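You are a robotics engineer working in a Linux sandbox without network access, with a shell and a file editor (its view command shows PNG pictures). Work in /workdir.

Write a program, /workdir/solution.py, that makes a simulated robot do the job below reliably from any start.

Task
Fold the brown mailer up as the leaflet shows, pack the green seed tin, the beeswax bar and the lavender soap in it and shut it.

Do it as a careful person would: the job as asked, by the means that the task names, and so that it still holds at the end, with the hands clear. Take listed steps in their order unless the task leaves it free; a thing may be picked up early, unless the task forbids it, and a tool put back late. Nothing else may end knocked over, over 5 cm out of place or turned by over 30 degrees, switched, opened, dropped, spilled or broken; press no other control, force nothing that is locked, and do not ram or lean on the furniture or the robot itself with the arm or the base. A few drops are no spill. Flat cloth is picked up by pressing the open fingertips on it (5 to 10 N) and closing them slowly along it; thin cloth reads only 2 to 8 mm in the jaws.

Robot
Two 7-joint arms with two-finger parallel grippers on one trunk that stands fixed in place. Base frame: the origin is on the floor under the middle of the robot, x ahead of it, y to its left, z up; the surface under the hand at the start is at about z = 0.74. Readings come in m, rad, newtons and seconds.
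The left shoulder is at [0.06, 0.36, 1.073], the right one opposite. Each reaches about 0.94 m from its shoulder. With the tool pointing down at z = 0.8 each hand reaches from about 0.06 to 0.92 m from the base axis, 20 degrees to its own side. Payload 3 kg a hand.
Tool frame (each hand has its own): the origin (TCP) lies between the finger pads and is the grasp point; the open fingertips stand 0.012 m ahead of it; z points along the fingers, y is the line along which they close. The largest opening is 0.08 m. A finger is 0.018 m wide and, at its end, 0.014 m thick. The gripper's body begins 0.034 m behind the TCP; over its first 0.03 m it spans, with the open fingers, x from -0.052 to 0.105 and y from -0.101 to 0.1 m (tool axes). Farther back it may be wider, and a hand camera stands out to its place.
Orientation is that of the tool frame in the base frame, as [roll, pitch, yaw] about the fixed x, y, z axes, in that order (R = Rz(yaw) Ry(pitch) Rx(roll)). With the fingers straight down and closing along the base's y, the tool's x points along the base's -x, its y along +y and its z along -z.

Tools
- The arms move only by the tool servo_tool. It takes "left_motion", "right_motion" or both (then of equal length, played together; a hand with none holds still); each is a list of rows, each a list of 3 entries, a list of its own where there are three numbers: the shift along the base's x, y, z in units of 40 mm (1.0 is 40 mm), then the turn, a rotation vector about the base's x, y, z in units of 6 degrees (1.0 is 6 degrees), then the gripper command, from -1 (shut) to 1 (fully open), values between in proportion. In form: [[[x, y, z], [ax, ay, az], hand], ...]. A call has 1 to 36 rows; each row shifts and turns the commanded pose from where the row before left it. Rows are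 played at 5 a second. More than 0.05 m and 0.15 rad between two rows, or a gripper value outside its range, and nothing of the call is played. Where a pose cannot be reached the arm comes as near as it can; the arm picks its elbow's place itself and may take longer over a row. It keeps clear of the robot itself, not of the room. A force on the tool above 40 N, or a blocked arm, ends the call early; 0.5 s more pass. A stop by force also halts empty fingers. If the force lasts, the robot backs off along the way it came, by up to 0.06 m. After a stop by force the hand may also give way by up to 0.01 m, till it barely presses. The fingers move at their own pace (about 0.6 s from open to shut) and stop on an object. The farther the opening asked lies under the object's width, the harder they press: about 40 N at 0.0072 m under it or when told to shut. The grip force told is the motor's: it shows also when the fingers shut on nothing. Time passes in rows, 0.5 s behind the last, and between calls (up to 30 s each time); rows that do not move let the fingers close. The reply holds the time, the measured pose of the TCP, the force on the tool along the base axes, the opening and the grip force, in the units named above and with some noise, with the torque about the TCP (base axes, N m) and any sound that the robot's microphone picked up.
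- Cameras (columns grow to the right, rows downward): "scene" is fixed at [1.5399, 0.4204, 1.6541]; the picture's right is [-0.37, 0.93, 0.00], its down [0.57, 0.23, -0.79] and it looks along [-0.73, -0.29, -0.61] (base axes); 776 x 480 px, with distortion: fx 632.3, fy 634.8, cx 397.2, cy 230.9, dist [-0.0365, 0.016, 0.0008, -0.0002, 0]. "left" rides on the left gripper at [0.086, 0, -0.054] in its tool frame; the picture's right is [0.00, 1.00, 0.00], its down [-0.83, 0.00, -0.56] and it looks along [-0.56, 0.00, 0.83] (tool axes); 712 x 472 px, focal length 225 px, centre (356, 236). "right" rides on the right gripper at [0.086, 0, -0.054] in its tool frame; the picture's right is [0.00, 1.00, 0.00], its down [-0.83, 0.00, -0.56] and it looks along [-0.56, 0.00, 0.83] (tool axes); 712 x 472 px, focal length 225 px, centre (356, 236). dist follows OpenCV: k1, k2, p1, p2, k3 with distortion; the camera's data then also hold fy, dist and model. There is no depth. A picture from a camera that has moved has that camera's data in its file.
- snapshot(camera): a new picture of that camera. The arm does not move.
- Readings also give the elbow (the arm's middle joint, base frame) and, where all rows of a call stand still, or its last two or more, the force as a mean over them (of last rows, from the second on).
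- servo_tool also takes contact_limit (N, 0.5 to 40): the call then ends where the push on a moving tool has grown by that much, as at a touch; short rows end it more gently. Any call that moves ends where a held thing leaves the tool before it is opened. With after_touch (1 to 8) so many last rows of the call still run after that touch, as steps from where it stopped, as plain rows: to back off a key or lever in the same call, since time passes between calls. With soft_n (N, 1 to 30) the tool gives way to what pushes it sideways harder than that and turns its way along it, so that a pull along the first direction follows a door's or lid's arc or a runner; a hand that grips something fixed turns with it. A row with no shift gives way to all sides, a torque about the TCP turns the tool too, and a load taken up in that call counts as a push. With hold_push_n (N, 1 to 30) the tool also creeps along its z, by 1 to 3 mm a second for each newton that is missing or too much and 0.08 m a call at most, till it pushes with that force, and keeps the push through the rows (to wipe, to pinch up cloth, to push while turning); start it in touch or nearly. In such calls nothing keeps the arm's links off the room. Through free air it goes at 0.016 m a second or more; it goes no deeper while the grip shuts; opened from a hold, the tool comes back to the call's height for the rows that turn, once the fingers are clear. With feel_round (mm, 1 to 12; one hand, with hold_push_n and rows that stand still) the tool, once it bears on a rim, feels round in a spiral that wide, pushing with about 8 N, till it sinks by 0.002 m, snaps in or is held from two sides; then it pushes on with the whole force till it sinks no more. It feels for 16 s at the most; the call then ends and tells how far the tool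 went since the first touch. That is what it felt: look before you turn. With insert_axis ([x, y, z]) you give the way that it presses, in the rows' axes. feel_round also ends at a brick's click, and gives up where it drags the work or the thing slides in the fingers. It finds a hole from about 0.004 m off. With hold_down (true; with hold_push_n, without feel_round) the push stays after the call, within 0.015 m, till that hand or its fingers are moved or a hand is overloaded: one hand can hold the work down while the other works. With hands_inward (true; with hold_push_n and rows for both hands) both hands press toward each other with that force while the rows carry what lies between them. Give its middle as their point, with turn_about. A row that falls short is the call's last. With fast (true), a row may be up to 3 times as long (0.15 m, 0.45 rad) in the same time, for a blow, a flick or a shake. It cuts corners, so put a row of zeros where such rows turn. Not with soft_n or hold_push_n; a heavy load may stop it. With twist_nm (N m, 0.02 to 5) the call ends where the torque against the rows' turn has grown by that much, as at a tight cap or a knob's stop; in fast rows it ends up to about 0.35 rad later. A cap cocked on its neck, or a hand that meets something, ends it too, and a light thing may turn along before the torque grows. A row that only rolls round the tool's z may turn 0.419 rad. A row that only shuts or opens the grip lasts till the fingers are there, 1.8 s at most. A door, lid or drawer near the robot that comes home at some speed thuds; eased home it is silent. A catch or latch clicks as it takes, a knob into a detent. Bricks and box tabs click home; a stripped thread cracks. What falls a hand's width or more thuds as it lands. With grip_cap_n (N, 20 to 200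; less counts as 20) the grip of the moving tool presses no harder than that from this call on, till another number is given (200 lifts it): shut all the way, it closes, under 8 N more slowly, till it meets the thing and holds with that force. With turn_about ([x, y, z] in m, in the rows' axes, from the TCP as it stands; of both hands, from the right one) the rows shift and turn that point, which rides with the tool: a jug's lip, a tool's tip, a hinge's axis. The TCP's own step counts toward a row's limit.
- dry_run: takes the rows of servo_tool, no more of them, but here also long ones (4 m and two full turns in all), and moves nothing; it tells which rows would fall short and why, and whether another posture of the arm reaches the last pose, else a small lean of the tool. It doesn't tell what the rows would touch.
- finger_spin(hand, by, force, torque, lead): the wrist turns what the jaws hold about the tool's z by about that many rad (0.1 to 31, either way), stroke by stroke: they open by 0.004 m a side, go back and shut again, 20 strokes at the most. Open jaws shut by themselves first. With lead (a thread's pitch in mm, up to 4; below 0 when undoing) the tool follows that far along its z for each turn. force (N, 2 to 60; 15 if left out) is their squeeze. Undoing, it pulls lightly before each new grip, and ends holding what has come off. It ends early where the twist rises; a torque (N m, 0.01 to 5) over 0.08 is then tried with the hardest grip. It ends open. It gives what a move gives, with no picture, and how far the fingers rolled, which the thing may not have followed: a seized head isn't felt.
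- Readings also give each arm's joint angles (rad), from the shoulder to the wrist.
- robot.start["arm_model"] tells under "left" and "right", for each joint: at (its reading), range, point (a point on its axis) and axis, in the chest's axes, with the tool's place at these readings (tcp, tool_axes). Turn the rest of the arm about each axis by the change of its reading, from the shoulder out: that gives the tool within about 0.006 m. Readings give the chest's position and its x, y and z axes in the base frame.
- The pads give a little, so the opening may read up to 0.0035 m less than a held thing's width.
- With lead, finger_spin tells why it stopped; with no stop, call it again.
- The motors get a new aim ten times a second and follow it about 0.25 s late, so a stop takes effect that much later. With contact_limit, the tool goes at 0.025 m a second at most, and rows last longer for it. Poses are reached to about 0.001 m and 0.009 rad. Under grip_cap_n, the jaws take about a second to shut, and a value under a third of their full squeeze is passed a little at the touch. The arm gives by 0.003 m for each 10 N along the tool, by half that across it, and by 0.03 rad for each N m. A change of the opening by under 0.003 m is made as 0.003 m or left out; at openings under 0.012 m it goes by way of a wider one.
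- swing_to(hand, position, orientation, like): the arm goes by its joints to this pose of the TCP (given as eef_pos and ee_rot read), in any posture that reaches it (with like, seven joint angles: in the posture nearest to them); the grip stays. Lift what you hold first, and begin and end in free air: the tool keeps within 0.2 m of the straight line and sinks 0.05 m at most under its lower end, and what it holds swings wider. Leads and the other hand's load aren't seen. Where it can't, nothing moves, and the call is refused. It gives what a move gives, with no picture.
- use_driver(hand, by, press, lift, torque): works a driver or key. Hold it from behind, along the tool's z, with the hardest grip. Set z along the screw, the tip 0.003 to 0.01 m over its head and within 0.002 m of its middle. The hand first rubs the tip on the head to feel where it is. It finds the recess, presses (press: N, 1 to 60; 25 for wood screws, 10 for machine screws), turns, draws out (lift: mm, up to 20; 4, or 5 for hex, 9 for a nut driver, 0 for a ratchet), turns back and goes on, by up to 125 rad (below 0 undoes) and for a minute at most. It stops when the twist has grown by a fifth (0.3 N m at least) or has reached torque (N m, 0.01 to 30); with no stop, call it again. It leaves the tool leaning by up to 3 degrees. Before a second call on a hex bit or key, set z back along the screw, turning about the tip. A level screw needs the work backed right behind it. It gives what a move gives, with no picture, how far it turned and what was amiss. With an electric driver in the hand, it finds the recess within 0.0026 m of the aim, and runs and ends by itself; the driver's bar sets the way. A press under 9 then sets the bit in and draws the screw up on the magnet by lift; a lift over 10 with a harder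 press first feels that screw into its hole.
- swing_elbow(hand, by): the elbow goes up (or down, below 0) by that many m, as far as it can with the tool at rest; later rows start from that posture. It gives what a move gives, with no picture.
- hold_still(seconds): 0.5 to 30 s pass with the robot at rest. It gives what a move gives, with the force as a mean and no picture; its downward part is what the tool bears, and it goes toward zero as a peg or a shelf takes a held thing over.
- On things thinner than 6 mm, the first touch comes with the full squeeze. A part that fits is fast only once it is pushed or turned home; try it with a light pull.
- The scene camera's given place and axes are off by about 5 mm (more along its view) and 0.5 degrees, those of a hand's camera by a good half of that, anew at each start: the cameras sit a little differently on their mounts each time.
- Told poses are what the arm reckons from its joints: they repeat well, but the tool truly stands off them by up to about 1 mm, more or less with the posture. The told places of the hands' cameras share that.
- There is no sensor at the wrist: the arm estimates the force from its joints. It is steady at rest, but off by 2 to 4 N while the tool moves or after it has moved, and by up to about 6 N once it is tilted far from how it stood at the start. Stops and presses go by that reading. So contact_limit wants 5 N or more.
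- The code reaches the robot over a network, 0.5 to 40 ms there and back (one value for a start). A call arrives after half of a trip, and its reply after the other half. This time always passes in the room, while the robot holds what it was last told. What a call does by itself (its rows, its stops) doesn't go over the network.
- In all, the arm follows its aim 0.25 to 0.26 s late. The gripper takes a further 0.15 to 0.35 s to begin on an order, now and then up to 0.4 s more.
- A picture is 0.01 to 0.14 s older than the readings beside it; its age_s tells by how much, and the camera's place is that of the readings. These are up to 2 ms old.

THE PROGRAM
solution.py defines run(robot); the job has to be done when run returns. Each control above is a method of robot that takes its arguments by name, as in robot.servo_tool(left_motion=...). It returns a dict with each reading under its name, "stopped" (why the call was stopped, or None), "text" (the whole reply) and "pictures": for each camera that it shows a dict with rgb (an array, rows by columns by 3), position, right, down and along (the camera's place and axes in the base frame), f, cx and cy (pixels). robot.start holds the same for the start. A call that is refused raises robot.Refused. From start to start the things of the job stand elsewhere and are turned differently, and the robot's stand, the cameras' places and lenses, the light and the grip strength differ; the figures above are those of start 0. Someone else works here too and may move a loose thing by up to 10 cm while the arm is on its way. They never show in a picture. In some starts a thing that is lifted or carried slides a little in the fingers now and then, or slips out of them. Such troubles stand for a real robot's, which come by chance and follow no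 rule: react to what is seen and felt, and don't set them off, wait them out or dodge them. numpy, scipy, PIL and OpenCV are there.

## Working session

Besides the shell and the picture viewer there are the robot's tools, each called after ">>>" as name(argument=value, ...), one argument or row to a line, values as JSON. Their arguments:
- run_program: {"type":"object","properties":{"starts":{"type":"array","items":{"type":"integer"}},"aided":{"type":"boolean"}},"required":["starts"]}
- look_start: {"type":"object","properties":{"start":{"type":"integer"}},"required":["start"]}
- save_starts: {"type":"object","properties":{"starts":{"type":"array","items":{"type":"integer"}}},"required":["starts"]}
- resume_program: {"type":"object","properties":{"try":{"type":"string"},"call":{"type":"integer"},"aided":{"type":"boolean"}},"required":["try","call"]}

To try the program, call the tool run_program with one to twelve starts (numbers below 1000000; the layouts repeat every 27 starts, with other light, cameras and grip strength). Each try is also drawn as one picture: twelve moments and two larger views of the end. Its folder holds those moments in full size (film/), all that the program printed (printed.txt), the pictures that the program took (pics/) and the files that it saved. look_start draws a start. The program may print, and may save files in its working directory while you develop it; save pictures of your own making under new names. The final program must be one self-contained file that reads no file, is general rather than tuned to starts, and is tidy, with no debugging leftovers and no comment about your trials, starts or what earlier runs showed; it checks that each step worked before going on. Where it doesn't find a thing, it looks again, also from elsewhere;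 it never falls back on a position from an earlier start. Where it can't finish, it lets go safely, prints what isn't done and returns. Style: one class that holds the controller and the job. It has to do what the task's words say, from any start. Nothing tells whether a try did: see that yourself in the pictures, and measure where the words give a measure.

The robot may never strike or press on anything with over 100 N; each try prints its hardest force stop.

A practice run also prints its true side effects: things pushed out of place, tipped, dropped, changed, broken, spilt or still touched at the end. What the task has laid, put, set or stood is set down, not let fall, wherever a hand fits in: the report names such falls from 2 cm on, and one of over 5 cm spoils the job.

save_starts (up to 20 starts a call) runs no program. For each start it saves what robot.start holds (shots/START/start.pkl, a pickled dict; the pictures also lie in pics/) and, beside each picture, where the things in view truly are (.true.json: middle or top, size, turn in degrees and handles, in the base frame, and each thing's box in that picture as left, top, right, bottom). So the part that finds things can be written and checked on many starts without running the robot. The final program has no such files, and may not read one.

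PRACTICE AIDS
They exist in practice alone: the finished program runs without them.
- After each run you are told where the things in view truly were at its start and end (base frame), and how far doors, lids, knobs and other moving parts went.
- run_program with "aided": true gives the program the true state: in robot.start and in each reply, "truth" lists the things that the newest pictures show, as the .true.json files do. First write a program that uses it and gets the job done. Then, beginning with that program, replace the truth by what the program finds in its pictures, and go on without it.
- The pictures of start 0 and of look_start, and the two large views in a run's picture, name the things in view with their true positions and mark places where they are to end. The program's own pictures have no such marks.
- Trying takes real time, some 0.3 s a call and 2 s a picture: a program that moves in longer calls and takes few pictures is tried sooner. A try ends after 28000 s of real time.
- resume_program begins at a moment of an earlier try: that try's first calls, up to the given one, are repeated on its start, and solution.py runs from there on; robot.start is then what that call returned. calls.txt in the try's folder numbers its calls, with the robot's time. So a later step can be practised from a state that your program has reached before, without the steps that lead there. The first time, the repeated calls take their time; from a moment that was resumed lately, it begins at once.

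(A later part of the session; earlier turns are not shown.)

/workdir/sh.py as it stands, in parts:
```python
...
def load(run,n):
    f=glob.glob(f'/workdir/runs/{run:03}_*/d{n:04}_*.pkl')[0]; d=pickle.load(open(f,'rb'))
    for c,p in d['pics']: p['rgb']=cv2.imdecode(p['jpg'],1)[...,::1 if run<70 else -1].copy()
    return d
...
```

```bash
cd /workdir && ls runs/076_start53 | grep -v pkl; ls runs/076_start53/film; cat runs/076_start53/printed.txt; ls start0 start0/pics
```

```text
calls.txt
film
film.png
log.txt
pics
printed.txt
solution.py
00_0s.png
01_95s.png
02_180s.png
03_341s.png
04_443s.png
05_578s.png
06_721s.png
07_806s.png
08_856s.png
09_970s.png
10_1031s.png
11_1108s.png
packing the green seed tin: stopped in row 4 (left hand): the held thing left the tool; the commanded pose is now the measured one
shutting the lid: stopped in row 26 (right hand): the force on the tool passed its limit at 40 N (the readings are from after the stop); the commanded pose is now the measured one
The mailer is folded, packed and shut.
start0:
pics

start0/pics:
000_left.json
000_left.png
000_right.json
000_right.png
000_scene.json
000_scene.png
```

View /workdir/runs/076_start53/film.png

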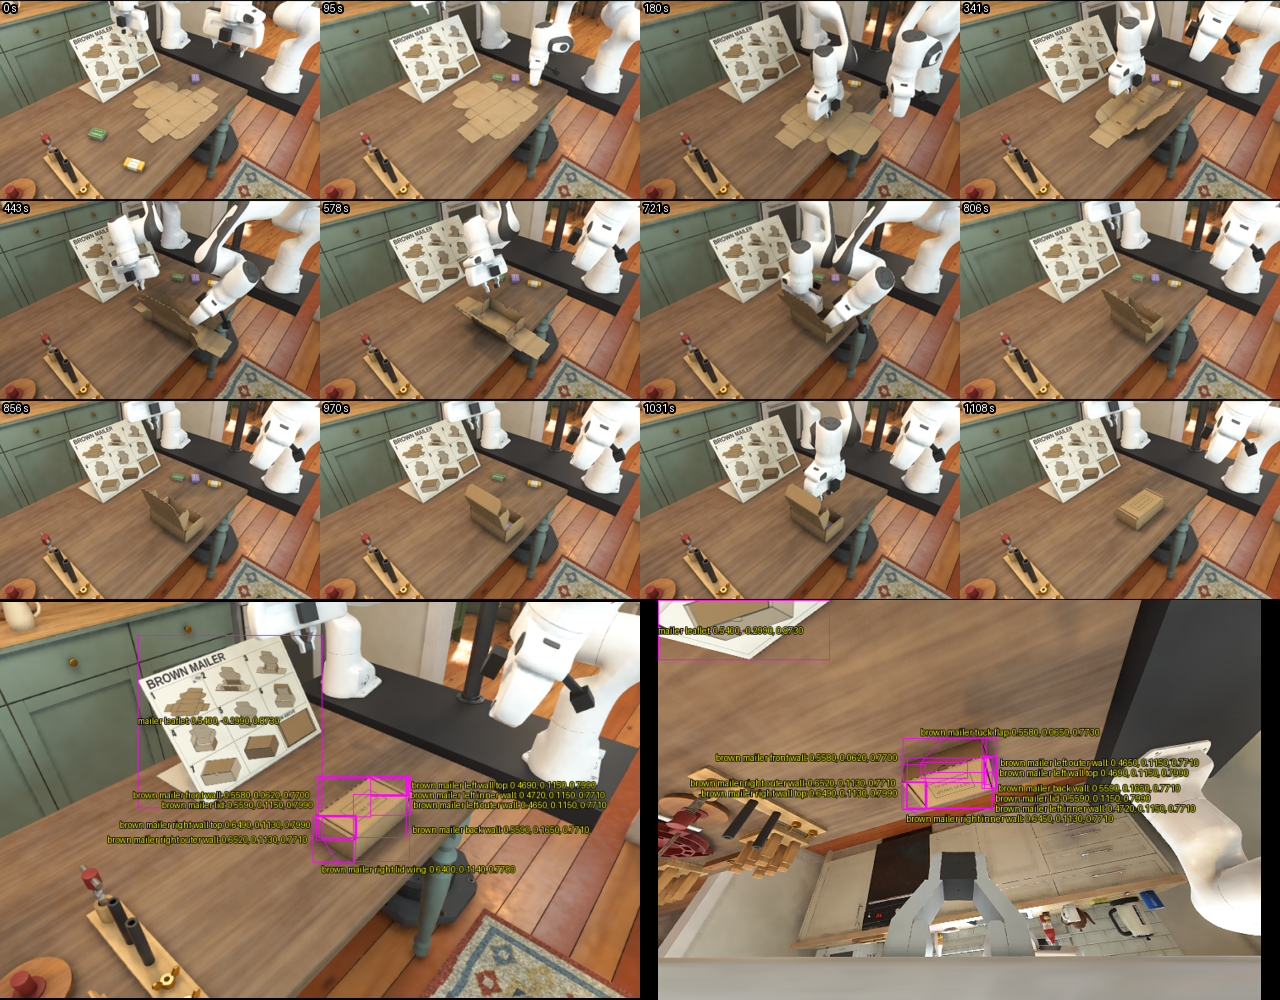

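```bash
cd /workdir && ls runs/076_start53/pics | tail -5; ls runs/076_start53/*.pkl | tail -5; python3 - <<'E'
import pickle,glob
for r in ("076_start53","076_start46","076_start49"):
    f=sorted(glob.glob(f"runs/{r}/d*_look.pkl"))[-1]
    d=pickle.load(open(f,"rb"))
    print(r,f)
    for k,t in d["T"].items():
        if "lid" in k or "tuck" in k or "front wall" in k or "back wall" in k or k in("brown mailer",): print("  ",k,{a:b for a,b in t.items() if a not in("name","box")})
E
```

```text
694_scene.png
695_left.json
695_left.png
696_right.json
696_right.png
runs/076_start53/step13.pkl
runs/076_start53/step14.pkl
runs/076_start53/step15.pkl
runs/076_start53/step16.pkl
runs/076_start53/survey.pkl
076_start53 runs/076_start53/d0661_look.pkl
   brown mailer {'centre': [0.559, 0.114, 0.741], 'size': [0.186, 0.103, 0.003], 'yaw': -1.0, 'tilt': 0, 'foot_top_z': [0.74, 0.743]}
   brown mailer tuck flap {'centre': [0.558, 0.065, 0.773], 'handles': [[0.558, 0.065, 0.756]], 'moves': 'turns', 'axis': [1.0, -0.01, 0.0], 'pivot': [0.558, 0.066, 0.799], 'now': 89.4, 'shut_open': [90.0, 0.0]}
   brown mailer lid {'centre': [0.559, 0.115, 0.799], 'moves': 'turns', 'axis': [1.0, -0.01, 0.0], 'pivot': [0.559, 0.165, 0.799], 'now': 90.2, 'shut_open': [90.0, 0.0]}
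   brown mailer left lid wing {'centre': [0.478, 0.108, 0.809], 'handles': [[0.48, 0.088, 0.798]], 'moves': 'turns', 'axis': [-0.01, -0.84, 0.54], 'pivot': [0.477, 0.121, 0.826], 'now': 95.1, 'shut_open': [90.0, 0.0]}
   brown mailer front wall {'centre': [0.558, 0.062, 0.77], 'moves': 'turns', 'axis': [-1.0, 0.01, 0.0], 'pivot': [0.558, 0.062, 0.741], 'now': 90.1, 'shut_open': [90.0, 0.0]}
   brown mailer right lid wing {'centre': [0.64, 0.114, 0.778], 'handles': [[0.639, 0.104, 0.758]], 'moves': 'turns', 'axis': [0.01, 1.0, 0.01], 'pivot': [0.641, 0.116, 0.799], 'now': 93.1, 'shut_open': [90.0, 0.0]}
   brown mailer back wall {'centre': [0.559, 0.165, 0.771], 'moves': 'turns', 'axis': [1.0, -0.01, 0.0], 'pivot': [0.559, 0.165, 0.741], 'now': 90.2, 'shut_open': [90.0, 0.0]}
076_start46 runs/076_start46/d0677_look.pkl
   brown mailer {'centre': [0.564, 0.086, 0.741], 'size': [0.186, 0.103, 0.003], 'yaw': -1.0, 'tilt': 0, 'foot_top_z': [0.74, 0.743]}
   brown mailer front wall {'centre': [0.564, 0.034, 0.77], 'moves': 'turns', 'axis': [-1.0, 0.01, 0.0], 'pivot': [0.564, 0.034, 0.741], 'now': 89.7, 'shut_open': [90.0, 0.0]}
   brown mailer tuck flap {'centre': [0.564, 0.037, 0.773], 'handles': [[0.564, 0.037, 0.756]], 'moves': 'turns', 'axis': [1.0, -0.01, 0.0], 'pivot': [0.564, 0.037, 0.799], 'now': 89.4, 'shut_open': [90.0, 0.0]}
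   brown mailer lid {'centre': [0.564, 0.087, 0.799], 'moves': 'turns', 'axis': [1.0, -0.01, 0.0], 'pivot': [0.565, 0.137, 0.799], 'now': 90.1, 'shut_open': [90.0, 0.0]}
   brown mailer right lid wing {'centre': [0.645, 0.086, 0.778], 'handles': [[0.643, 0.076, 0.758]], 'moves': 'turns', 'axis': [0.01, 1.0, 0.01], 'pivot': [0.646, 0.088, 0.799], 'now': 94.1, 'shut_open': [90.0, 0.0]}
   brown mailer left lid wing {'centre': [0.481, 0.079, 0.809], 'handles': [[0.481, 0.06, 0.797]], 'moves': 'turns', 'axis': [-0.01, -0.84, 0.54], 'pivot': [0.481, 0.092, 0.825], 'now': 91.1, 'shut_open': [90.0, 0.0]}
   brown mailer back wall {'centre': [0.565, 0.137, 0.771], 'moves': 'turns', 'axis': [1.0, -0.01, 0.0], 'pivot': [0.565, 0.137, 0.741], 'now': 90.3, 'shut_open': [90.0, 0.0]}
076_start49 runs/076_start49/d0652_look.pkl
   brown mailer {'centre': [0.562, 0.038, 0.741], 'size': [0.186, 0.103, 0.003], 'yaw': -1.0, 'tilt': 0, 'foot_top_z': [0.74, 0.743]}
   brown mailer tuck flap {'centre': [0.561, -0.01, 0.771], 'handles': [[0.561, -0.01, 0.753]], 'moves': 'turns', 'axis': [1.0, -0.01, 0.0], 'pivot': [0.561, -0.01, 0.797], 'now': 88.0, 'shut_open': [90.0, 0.0]}
   brown mailer lid {'centre': [0.562, 0.04, 0.798], 'moves': 'turns', 'axis': [1.0, -0.01, 0.0], 'pivot': [0.562, 0.09, 0.799], 'now': 91.5, 'shut_open': [90.0, 0.0]}
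   brown mailer right lid wing {'centre': [0.643, 0.039, 0.777], 'handles': [[0.642, 0.029, 0.757]], 'moves': 'turns', 'axis': [0.01, 1.0, 0.03], 'pivot': [0.644, 0.04, 0.798], 'now': 91.9, 'shut_open': [90.0, 0.0]}
   brown mailer left lid wing {'centre': [0.48, 0.041, 0.777], 'handles': [[0.48, 0.031, 0.757]], 'moves': 'turns', 'axis': [-0.01, -1.0, -0.03], 'pivot': [0.48, 0.042, 0.798], 'now': 91.3, 'shut_open': [90.0, 0.0]}
   brown mailer back wall {'centre': [0.562, 0.09, 0.771], 'moves': 'turns', 'axis': [1.0, -0.01, 0.0], 'pivot': [0.562, 0.09, 0.741], 'now': 90.1, 'shut_open': [90.0, 0.0]}
   brown mailer front wall {'centre': [0.561, -0.014, 0.77], 'moves': 'turns', 'axis': [-1.0, 0.01, 0.0], 'pivot': [0.561, -0.013, 0.741], 'now': 89.2, 'shut_open': [90.0, 0.0]}
```

```bash
cd /workdir && cat src/c_see.py
```

```text
    # ------------------------------------------------------------------ pictures

    def view(self, camera, picture):
        """A picture as two log chromas and log brightness, with its camera; the arms are blanked out."""
        light = np.log(cv2.GaussianBlur(picture["rgb"].astype(np.float32), (0, 0), 0.6) + 6)
        red, green, blue = cv2.split(light)
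        view = {
            "camera": camera,
            "tone": cv2.merge([red - green, green - blue, green]),
            "place": np.array(picture["position"]) * 1000 - TABLE * UP,
            "axes": np.array([picture["right"], picture["down"], picture["along"]], float),
            "focal": np.array([picture["f"], picture.get("fy", picture["f"])]),
            "centre": np.array([picture["cx"], picture["cy"]]) - 0.5,
            "dist": picture.get("dist", (0, 0, 0, 0, 0)),
        }
        place, axes = self.eye(view)
        arms = np.zeros(green.shape, np.uint8)
        ring = np.c_[cos(np.arange(0, 360, 30)), sin(np.arange(0, 360, 30))]
        for *middle, radius in np.vstack([self.spheres(hand, self.joints(hand), self.opening(hand)) for hand in HANDS]):
            ray, radius = middle - place, radius + 4
            depth = np.linalg.norm(ray)
            if ray @ axes[2] > radius:
                across = np.linalg.svd(ray[None])[2][1:] * radius / np.sqrt(1 - (radius / depth) ** 2)
                cv2.fillConvexPoly(arms, np.int32(self.project(view, middle + ring @ across)), 1)
        view["tone"][arms > 0] = np.nan
        return view

    def snap(self, *cameras):
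        return [self.view(camera, self.heed(self.robot.snapshot(camera=camera))["pictures"][camera]) for camera in cameras]

    def eye(self, view):
        """Where the camera of a view truly stands and how it is turned, by its calibrated mount."""
        mount = self.mounts[view["camera"]]
        return view["place"] + mount[:3] @ view["axes"], turn(*mount[3:]) @ view["axes"]

    def project(self, view, points):
        place, axes = self.eye(view)
        local = (points - place) @ axes.T
        x, y = np.moveaxis(local[..., :2] / np.maximum(local[..., 2:], 1e-3), -1, 0).clip(-3, 3)
        k1, k2, p1, p2, k3 = view["dist"]
        r = x * x + y * y
        radial = 1 + r * (k1 + r * (k2 + r * k3))
        bent = [x * radial + 2 * p1 * x * y + p2 * (r + 2 * x * x), y * radial + 2 * p2 * x * y + p1 * (r + 2 * y * y)]
        return np.stack(bent, -1) * view["focal"] + view["centre"]

    def scale(self, view, points):
        """Pixels per mm at world points."""
        place, axes = self.eye(view)
        return view["focal"][0] / np.maximum((points - place) @ axes[2], 20)[..., None]

    @staticmethod
    def sample(view, pixels):
        """The tones at a two-dimensional array of pixels; NaN outside the picture."""
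        return cv2.remap(view["tone"], pixels.astype(np.float32), None, cv2.INTER_LINEAR, borderValue=(np.nan,) * 3)

    def plan_view(self, view, height=0.0):
        """The view laid flat on the level plane at this height."""
        return self.sample(view, self.project(view, PLANE + height * UP))

    @staticmethod
    def stencil(shapes, centre, yaw, shape=GRID.shape[:2], origin=GRID[0, 0]):
        """The cells that these outlines cover when they lie at centre, turned by yaw."""
        mask = np.zeros(shape, np.uint8)
        for outline in shapes:
            cells = (np.array(outline, float) @ turn(z=yaw)[:2, :2].T + centre[:2] - origin) / CELL
            cv2.fillPoly(mask, [np.round(cells[:, ::-1] * 16).astype(np.int32)], 1, shift=4)
        return mask > 0

    @staticmethod
    def distance_to(mask):
        return cv2.distanceTransform((~mask).astype(np.uint8), cv2.DIST_L2, 5).clip(0, 1000) * CELL

    @staticmethod
    def at(field, points):
        """The values of an orthophoto map at world points."""
        cells = np.round((points[..., :2] - GRID[0, 0]) / CELL).astype(int).clip(0, np.array(field.shape[:2]) - 1)
        return field[cells[..., 0], cells[..., 1]]

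    @staticmethod
    def oblong(length, width, y=0.0):
        return [(sx * length / 2, y + sy * width / 2) for sx, sy in ((1, 1), (-1, 1), (-1, -1), (1, -1))]

    def match(self, layers, yaws, allowed):
        """The best place and turn of a pattern. Each layer is a map with the outlines it should fill and avoid."""
        reach = max(np.abs(outline).max() for _, inside, _ in layers for outline in inside) * 1.42
        half = int(reach / CELL)
        frame = dict(shape=(2 * half + 1,) * 2, origin=-half * CELL)
        best = (-np.inf, None, None)
        for yaw in yaws:
            score = 0
            for field, inside, without in layers:
                kernel = self.stencil(inside, np.zeros(2), yaw, **frame) & ~self.stencil(without, np.zeros(2), yaw, **frame)
                score += cv2.filter2D(np.float32(field), -1, np.float32(kernel / kernel.sum()), borderType=cv2.BORDER_CONSTANT)
            cell = np.unravel_index(np.where(allowed, score, -9).argmax(), score.shape)
            if score[cell] / len(layers) > best[0]:
                best = (score[cell] / len(layers), np.append(GRID[cell], 0.0), yaw)
        return best

    # ------------------------------------------------------------------ the table and what stands on it

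    def find_blank(self, views):
        """Search the whole table for the flat blank, which is lighter and yellower than the wood."""
        middle = np.linalg.norm(GRID - (600, 80), axis=2) < 350
        card, told = np.zeros((2, *GRID.shape[:2]))
        for view in views:
            tone = self.plan_view(view)
            brown = np.linalg.norm(tone[..., :2] - (0.2, 0.27), axis=2) < 0.17
            if (brown & middle).sum() > 1000:
                tan = (tone[..., 1] - tone[..., 0]) / 0.2 + tone[..., 2] / 0.8
                card += np.where(brown, (2 * (tan - np.percentile(tan[brown & middle], 30)) - 0.5).clip(0, 1), 0)
                told += np.where(brown, 1, 0.2 * np.isfinite(tan))
        card /= np.maximum(told, 0.2)
        outlines = [panel[3] for panel in PANELS.values()]
        grown = [np.add(outline, shift) for outline in outlines for shift in self.oblong(36, 36)]
        score, centre, yaw = self.match([(card, outlines, []), (1 - card, grown, outlines)], range(-180, 180, 3),
                                        np.linalg.norm(GRID, axis=2) < 1000)
        if score < 0.62:
            return False
        self.state[:3] = *centre[:2], yaw
        return True

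    def map_table(self, views):
        """Find the table top, the leaflet and whatever else stands on it."""
        blank = self.distance_to(self.footprint())
        around = (blank > 10) & (blank < 70)
        tones = [self.plan_view(view) for view in views]
        for camera in self.wood:
            seen = np.vstack([tone[around] for view, tone in zip(views, tones) if view["camera"] == camera])
            self.wood[camera] = np.nanmedian(seen, 0) if np.isfinite(seen).any() else self.wood[camera]
        tones = np.array([cv2.GaussianBlur(tone, (3, 3), 0) - self.wood[view["camera"]] for view, tone in zip(views, tones)])
        wood = (np.abs(tones[..., :2]).max(-1) < 0.09) & (np.abs(tones[..., 2] + 0.15) < 0.65)
        self.bare = self.share(wood, tones)
        clear, top = (cv2.morphologyEx(np.uint8((wood.sum(0) >= 2) & (self.bare > least) | (blank < 8)), cv2.MORPH_OPEN, np.ones((7, 7), np.uint8))
                      for least in (0.4, 0.7))
        parts = cv2.connectedComponents(top)[1]
        top = (parts == self.at(parts, self.centre)) & (blank > 10)
        broad = np.outer(*[counts > 0.2 * counts.max() for counts in (top.sum(1), top.sum(0))])
        cells = np.argwhere(top & broad)[:, ::-1].astype(np.int32)
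        table = cv2.fillConvexPoly(np.zeros(top.shape, np.uint8), cv2.convexHull(cells), 1) > 0
        self.support = self.distance_to(~table)
        self.find_leaflet(views, (blank < 350) & table)
        return table & (clear == 0)

    def map_clutter(self, covered):
        """Whatever covers the table is clutter, unless it is one of the goods or the leaflet hides it."""
        width = LEAFLET[0] / 2
        for name, (centre, yaw) in self.goods.items():
            covered &= ~self.stencil([self.oblong(*np.add(GOODS[name][0][:2], 44))], centre, yaw)
        if self.leaflet:
            covered &= ~self.stencil([[(-width - 20, -25), (width + 20, -25), (width + 500, 400), (-width - 500, 400)]], *self.leaflet)
        covered = cv2.morphologyEx(np.uint8(covered & (self.support > 12)), cv2.MORPH_OPEN, np.ones((7, 7), np.uint8))
        self.clutter = self.distance_to(covered > 0)

    def find_leaflet(self, views, allowed):
        """Match the leaflet's white border along its foot, sides and top; it leans away from its foot."""
        def white(height):
            tones = np.array([self.plan_view(view, height) - self.wood[view["camera"]] for view in views])
            return self.share(self.pale(tones), tones)

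        width, depth, height = LEAFLET
        foot, waist, head = white(6), white(height / 3), white(height - 10)
        inner, outer = ([self.oblong(width + more, 10, depth / 3)] for more in (-20, 40))
        sheet = [self.oblong(width, 10, depth / 3)]
        layers = [(foot, [self.oblong(width, 8, 5)], []), (1 - foot, [self.oblong(width, 12, -10)], []),
                  (self.bare, [self.oblong(width, 12, -12)], []), (head, [self.oblong(width, 8, depth - 8)], []),
                  (waist, sheet, inner), (1 - waist, outer, [self.oblong(width + 8, 14, depth / 3)])]
        score, centre, yaw = self.match(layers, range(-180, 180, 2), allowed)
        self.leaflet = (centre, yaw) if score > 0.55 else None

    @staticmethod
    def share(test, tones):
        """Of the views that show each cell, the share in which it passes a test."""
        return test.sum(0) / np.maximum(np.isfinite(tones[..., 0]).sum(0), 1)

    @staticmethod
    def pale(tones):
        return (tones[..., 0] + tones[..., 1] < -0.22) & (tones[..., 2] > 0.15)

    @staticmethod
    def coloured(tones, name):
        """Where tones, taken against the table's, have the colour of one of the goods."""
        _, chroma, least, _ = GOODS[name]
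        strength = tones[..., chroma] / least
        return (strength > 1) & (np.abs(tones[..., 1 - chroma]) < 0.15 + 0.12 * strength) & (tones[..., 2] > -1.2)

    def find_good(self, name, views, allowed):
        """Search these views for one of the goods: its colour, in its shape, amid table or card."""
        length, width, height = GOODS[name][0]
        tones = np.array([self.plan_view(view, height) - self.wood[view["camera"]] for view in views])
        whole = self.oblong(length, width)
        band = [self.oblong(26, width + 4)] if name == "beeswax bar" else []
        layers = [(self.share(self.coloured(tones, name), tones), [whole], band)] * 2
        layers += [(self.share(np.abs(tones[..., :2]).max(-1) < 0.13, tones),
                    [self.oblong(length + 44, width + 44)], [self.oblong(length + 20, width + 20)])]
        if band:
            layers += [(self.share(self.pale(tones), tones), [self.oblong(18, width - 8)], [])]
        score, centre, yaw = self.match(layers, range(0, 180, 6), allowed)
        return (centre, yaw) if score > 0.55 else None

    def fit_good(self, name, views, centre, yaw):
        """Fit the outline of one of the goods, a block with rounded edges, to its colour; None where it is not there."""
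        (length, width, height), *_, foot = GOODS[name]
        corners = np.array([(*corner, z) for corner in self.oblong(length - 2 * ROUNDING, width - 2 * ROUNDING)
                            for z in (foot + ROUNDING, height - ROUNDING)])
        ways = np.array([cos(np.arange(0, 360, 15)), sin(np.arange(0, 360, 15))])
        seen = []
        for view in views:
            body, near = (self.project(view, (corners * grown) @ turn(z=yaw).T + centre) for grown in (1, (1.6, 1.9, 1)))
            shape = view["tone"].shape[:2]
            if near.min() < -20 or (near.max(0) > np.add(shape[::-1], 20)).any():
                continue
            body, near = (cv2.fillConvexPoly(np.zeros(shape, np.uint8), cv2.convexHull(np.int32(hull)), 1) for hull in (body, near))
            blobs = cv2.connectedComponents(cv2.medianBlur(near & self.coloured(view["tone"] - self.wood[view["camera"]], name), 3))[1]
            mask = (blobs > 0) & (np.bincount(blobs.ravel(), body.ravel()) > 0.02 * body.sum())[blobs]
            if mask.sum() > 0.09 * near.sum():
                seen.append((view, (np.argwhere(mask)[:, ::-1] @ ways).max(0)))
        if not seen:
            return None

        def misses(place):
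            body = corners @ turn(z=place[2]).T + (*place[:2], centre[2])
            return np.concatenate([(self.project(view, body) @ ways + ROUNDING * self.scale(view, body)).max(0) - extent
                                   for view, extent in seen])

        fit = least_squares(misses, (*centre[:2], yaw), loss="soft_l1")
        return np.array([*fit.x[:2], centre[2]]), fit.x[2]
```

```bash
cd /workdir && cat src/d_track.py; awk 'length>135{print FILENAME": "FNR": "length}' src/*.py; cat ed.py
```

```text
    # ------------------------------------------------------------------ following the mailer

    def in_sight(self, view, points):
        """Which of these world points the card does not hide from a camera."""
        eye = self.eye(view)[0]
        clear = np.ones(len(points), bool)
        for name, (spin, shift) in self.folded().items():
            start, end = (points - shift) @ spin, (eye - shift) @ spin
            share = ((3 * (end[2] > 1.5) - start[:, 2]) / (end[2] - start[:, 2]))[:, None]
            hit = start[:, :2] + share * (end[:2] - start[:, :2])
            clear &= (np.abs(share[:, 0] - 0.5) > 0.5) | (hit @ BOUNDS[name][:, :2].T > BOUNDS[name][:, 2]).any(1)
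        return clear

    def outline(self, view, points, ahead):
        """Where edges lie in a view: pixels, pixels per mm along them, their normals and pixels per mm across."""
        pixels = self.project(view, points)
        along = self.project(view, ahead) - pixels
        normals = along[..., ::-1] * (1, -1) / (np.linalg.norm(along, axis=-1, keepdims=True) + 1e-9)
        return pixels, along, normals, self.scale(view, points)

    def contrast(self, view, pixels, step):
        """How clearly, from 0 to 1, a view shows a change across these pixels; NaN where it shows nothing."""
        change = (self.sample(view, pixels + step) - self.sample(view, pixels - step)) ** 2 @ np.float32([6, 6, 1])
        return change / (change + 0.12 ** 2)

    def fit(self, views, unsure, scales, learn=False):
        """Draw the model's edges onto those in the views, given how unsure its place and then its creases are.

        With learn, the cameras' mounts are fitted too, against what all earlier views have told of them.
        """
        unknowns = [(self.state, index) for index in range(len(unsure))]
        unknowns += list(itertools.product(self.mounts.values(), range(6))) * learn
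        stiffness = block_diag(np.diag(1 / np.square(unsure)), *[self.certainty] * learn)
        moved = np.zeros(len(unknowns))
        offsets, taps = np.linspace(-3, 3, 25), np.linspace(-6, 6, 5)
        for scale in scales:
            points, ahead, beside = self.rims()
            seen = [self.in_sight(view, beside) for view in views]
            lines = [self.outline(view, points[mask], ahead[mask]) for view, mask in zip(views, seen)]
            profiles, widths, rates = [], [], []
            for view, (pixels, along, normals, size) in zip(views, lines):
                width = np.hypot(scale * size, 0.7)
                grid = pixels[:, None, None] + (normals * width)[:, None, None] * offsets[:, None, None] + along[:, None, None] * taps[:, None]
                step = (normals * np.maximum(0.8, width / 3))[:, None]
                profiles.append(self.contrast(view, grid.reshape(len(grid), -1, 2), step).reshape(grid.shape[:3]).mean(2))
                widths.append(width[:, 0])
            for array, index in unknowns:
                array[index] += 0.1
                nudged = self.rims()[0]
                rates.append(np.concatenate([((self.project(view, nudged[mask]) - line[0]) * line[2]).sum(1)
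                                             for view, mask, line in zip(views, seen, lines)]) / 0.1)
                array[index] -= 0.1
            profiles, rates = np.vstack(profiles), np.array(rates).T / np.concatenate(widths)[:, None]
            shown = np.isfinite(profiles).all(1)
            profiles, rates, change = profiles[shown] ** 2, rates[shown], np.zeros(len(unknowns))
            for _ in range(12):
                pull = profiles * np.exp(-(offsets - (rates @ change)[:, None]) ** 2 / 2)
                trust = 0.3 / (pull.sum(1) + 0.5)
                spread = np.linalg.inv((rates.T * trust * pull.sum(1)) @ rates + stiffness)
                change = spread @ (rates.T @ (trust * (pull @ offsets)) - stiffness @ moved)
            moved += change
            for (array, index), amount in zip(unknowns, change):
                array[index] += amount
        if learn:
            self.certainty = np.linalg.inv(spread[len(unsure):, len(unsure):])

    def calibrate(self, views):
        """Find how the cameras sit on their mounts, from their views of the flat blank."""
        self.mounts = {camera: np.zeros(6) for camera in self.mounts}
        self.certainty = np.diag(1 / np.repeat([5, 0.5, 3, 0.3, 3, 0.3], 3) ** 2)
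        self.fit(views, (20, 20, 20), (8, 5, 3, 2, 1, 0.6, 0.6), learn=True)

    def agreement(self, views, scale, shifts=np.zeros((1, 3)), every=1):
        """How well the model's edges lie on edges of plain surfaces in the views, for each of these shifts of the mailer."""
        points, ahead, beside = self.rims()[:, ::every]
        score = np.zeros(len(shifts))
        for view in views:
            seen = self.in_sight(view, beside)
            if seen.any():
                pixels, _, normals, size = self.outline(view, points[seen] + shifts[:, None], ahead[seen] + shifts[:, None])
                step = normals * np.hypot(scale * size, 1)
                inward = np.sign(((self.project(view, points[seen]) - self.project(view, beside[seen])) * normals).sum(2, keepdims=True))
                within = self.contrast(view, pixels + inward * (2 * step + 3 * size * normals), step)
                score += np.nansum(self.contrast(view, pixels, step) - np.fmax(within, 0.3), 1)
        return score * every

    def search(self, views, reach, swing, step):
        """The likeliest places and turns of the mailer, within so many mm and degrees of what is expected."""
        steps = np.arange(-reach, reach + 1, step)
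        shifts = np.array([(x, y, 0.0) for x in steps for y in steps if np.hypot(x, y) <= reach + step])
        expected, found = self.state.copy(), []
        for by in np.arange(-swing, swing + 1, step / 2):
            self.state[2] = expected[2] + by
            scores = self.agreement(views, 0.7 * step, shifts, step - 1)
            found += [(scores[index], np.append(expected[:2] + shifts[index, :2], self.yaw)) for index in np.argsort(-scores)[:3]]
        self.state[:] = expected
        places = []
        for _, place in sorted(found, key=lambda option: -option[0]):
            if all(np.linalg.norm((place - other) * (1, 1, 2)) > 2.5 * step for other in places):
                places.append(place)
        return places[:2]

    def track(self, views, creases):
        """Fit the model to these views from several guesses, and keep the best fit."""
        expected, places, fits = self.state.copy(), [], []
        unsure = [15, 15, 15] + [0.05 if crease in self.locked else 10 if crease in creases else 3 for crease in CREASES]
        for place in [expected[:3], *self.search(views, 24, 8, 4), *self.search(views, 128, 40, 8)]:
            self.state[:] = *place, *expected[3:]
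            self.fit(views, unsure[:3], (3, 1.5))
            if any(np.abs(self.state[:3] - other).max() < 1 for other in places):
                continue
            places.append(self.state[:3].copy())
            for crease in creases:
                was, scores = self.angle(crease), {}
                for angle in [was] if crease in self.locked else range(-32, 113, 4):
                    self.expect({crease: angle})
                    scores[angle] = self.agreement(views, 2)[0] - 0.05 * min(abs(angle - was), 40)
                self.expect({crease: max(scores, key=scores.get)})
            self.fit(views, unsure, (2, 1, 0.6))
            fits.append((self.agreement(views, 0.8)[0], self.state.copy()))
        score, self.state[:] = max(fits, key=lambda fit: fit[0])
        if score < 52:
            self.state[:] = expected
            raise RuntimeError("the mailer is not to be made out")
        self.fit(views, unsure, (0.6, 0.6), learn=True)

    def look(self, *creases):
        """Fit the mailer's place and creases to new pictures; the creases named may be far from what is expected."""
        self.track(self.snap("scene", *HANDS), creases)

    def still_there(self, name, views, within):
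        """How one of the goods lies in these views, if that is within so many mm of where it lay."""
        seen = self.fit_good(name, views, *self.goods[name])
        return seen if seen and np.linalg.norm(seen[0] - self.goods[name][0]) < within else None

    def review(self, *creases):
        """Look from above with both hands clear, and notice any of the goods that has been moved."""
        self.park(*HANDS)
        views = self.snap("scene", *HANDS)
        self.track(views, creases)
        for name, (centre, _) in self.goods.items():
            if name != self.held and not self.still_there(name, views, 10):
                found = self.find_good(name, views, np.linalg.norm(PLANE - centre, axis=2) < 130)
                found = found and self.fit_good(name, views, *found)
                if found:
                    self.goods[name] = found
                    self.stowed.discard(name)

    def look_from(self, x, y, apart, camera):
        """New views, with both hands high on either side of a place."""
        self.move(*[[(np.array([x, y + apart * SIDE[hand], 330]), down(camera * SIDE[hand]))] for hand in HANDS], step=40)
        return self.snap("scene", *HANDS)

    def seek_good(self, name, views):
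        """Search the table for one of the goods, in these views and then from other places."""
        for lookout in (None, (420, 0, 200, 135), (640, 50, 180, 45), (400, 50, 330, 90), (380, 0, 180, 40)):
            if lookout:
                if min(tip[2] for tip, _ in self.aim.values()) < 320:
                    self.park(*HANDS)
                views = self.look_from(*lookout)
            found = self.find_good(name, views, self.support > 0)
            found = found and self.fit_good(name, views, *found)
            if found:
                return found
        raise RuntimeError(f"the {name} is not to be seen")

    def look_at_good(self, name, hand):
        """Find one of the goods again. Returns how far its ends have moved, or the hand in search of it."""
        (was, were), tip = self.goods[name], self.aim[hand][0]
        views = self.snap(hand)
        seen = self.still_there(name, views, 8) or self.seek_good(name, views + self.snap("scene", OTHER[hand]))
        self.goods[name] = seen[0], were + wrap(2 * (seen[1] - were)) / 2
        return np.linalg.norm(seen[0] - was) + 30 * abs(sin(seen[1] - were)) + np.linalg.norm(self.aim[hand][0] - tip)
src/b_core.py: 210: 144
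src/c_see.py: 133: 147
src/d_track.py: 43: 143
src/d_track.py: 82: 137
src/e_goods.py: 18: 136
src/e_goods.py: 55: 141
src/e_goods.py: 147: 142
src/f_fold.py: 36: 137
src/f_fold.py: 222: 141
src/f_fold.py: 224: 137
src/f_fold.py: 233: 138
def edit(f, *pairs):
    s=open(f).read()
    for a,b in pairs:
        assert s.count(a)==1,(f,a,s.count(a)); s=s.replace(a,b)
    open(f,'w').write(s)
def between(f, a, b, new):
    s=open(f).read(); i=s.index(a); k=s.index(b,i) if b else len(s); open(f,'w').write(s[:i]+new+s[k:])
```

```bash
cd /workdir && awk 'length>132{print FILENAME": "FNR": "length"\n"$0}' src/*.py
```

```text
src/b_core.py: 200: 133
        free, inward, stretch = np.abs(path[:, None] - self.limits).min(), max(0, -path[:, 2].min()), max(0, 1.05 - path[:, 3].min())
src/b_core.py: 202: 134
        return 30 * max(misses) + max(0, 28 - 100 * free) ** 2 / 8 + 80 * inward ** 2 + 500 * stretch ** 2 + self.narrow(room), shapes
src/b_core.py: 210: 144
            seed[6] = np.clip((seed[6] - self.limits[:, 6].mean() + np.pi) % (2 * np.pi) - np.pi + self.limits[:, 6].mean(), *self.limits[:, 6])
src/b_core.py: 250: 133
                rows[hand] += [[(shift / count / 40).tolist(), (spin / count / 6).tolist(), min(self.gap[hand] / 40 - 1, 1)]] * count
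src/b_core.py: 369: 133
                                              orientation=Rotation.from_matrix(axes).as_euler("xyz").tolist(), like=joints.tolist()))
src/c_see.py: 133: 147
        clear, top = (cv2.morphologyEx(np.uint8((wood.sum(0) >= 2) & (self.bare > least) | (blank < 8)), cv2.MORPH_OPEN, np.ones((7, 7), np.uint8))
src/c_see.py: 150: 135
            covered &= ~self.stencil([[(-width - 20, -25), (width + 20, -25), (width + 500, 400), (-width - 500, 400)]], *self.leaflet)
src/c_see.py: 213: 135
            blobs = cv2.connectedComponents(cv2.medianBlur(near & self.coloured(view["tone"] - self.wood[view["camera"]], name), 3))[1]
src/d_track.py: 43: 143
                grid = pixels[:, None, None] + (normals * width)[:, None, None] * offsets[:, None, None] + along[:, None, None] * taps[:, None]
src/d_track.py: 82: 137
                inward = np.sign(((self.project(view, points[seen]) - self.project(view, beside[seen])) * normals).sum(2, keepdims=True))
src/e_goods.py: 18: 136
                    reach = np.minimum(self.spare_reach(hand, tips, axes), np.linalg.norm((tips - SHOULDER[hand])[:, :2], axis=1) - 300)
src/e_goods.py: 33: 134
            room = min(self.room(self.centre + t * (place - self.centre) + card @ turn(z=self.yaw + t * wrap(yaw - self.yaw)).T).min()
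src/e_goods.py: 55: 141
            room = min(self.hand_room(tip, axes, gap, but=[name]), self.apart(self.hand_at(tip, axes, gap), card).min() if len(card) else 99)
src/e_goods.py: 147: 142
        beside = np.min([free, self.siding - 40, reach - 330 - 9 * lean, 740 - reach, 420 - away], 0).clip(None, 4) - (reach + 2 * away) / 300
src/f_fold.py: 36: 137
        return touch + deeper * axes[:, 2] + (12 + gap / 2) * np.array([side * cos(lean), 0, -sin(lean)]) + (side * out, 0, 0), axes, gap
src/f_fold.py: 222: 141
                beside = abs(wrap(bearing(tip - pin) - camera)) < 75 and wrap(bearing(tip - pin) - bearing(pin - SHOULDER["left"]) - 60) > -8
src/f_fold.py: 224: 137
                room = min(self.hand_room(tip, axes), self.apart(balls, other).min() - 12, np.hypot(*(tip - SHOULDER["left"])[:2]) - 315)
src/f_fold.py: 233: 138
            start, end = ((pose[0] + 10 * turn(z=turned) @ normal, *pose[1:]) for pose, turned in ((way[0], 0), (way[-1], sense * angle)))
src/f_fold.py: 395: 134
            self.work(hand, *backs[7:4:-1], beside(120, 8, 25, down(-90, -14, 20 * side)), beside(135, -20, 75, fronts[0][1]), step=9)
src/f_fold.py: 547: 133
        farther = [values for values in ((4, 70, 34, 0), (20, 76, 34, 0), (35, 78, 34, 0), (45, 78, 34, 10)) if values[0] > lid + 12]
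```

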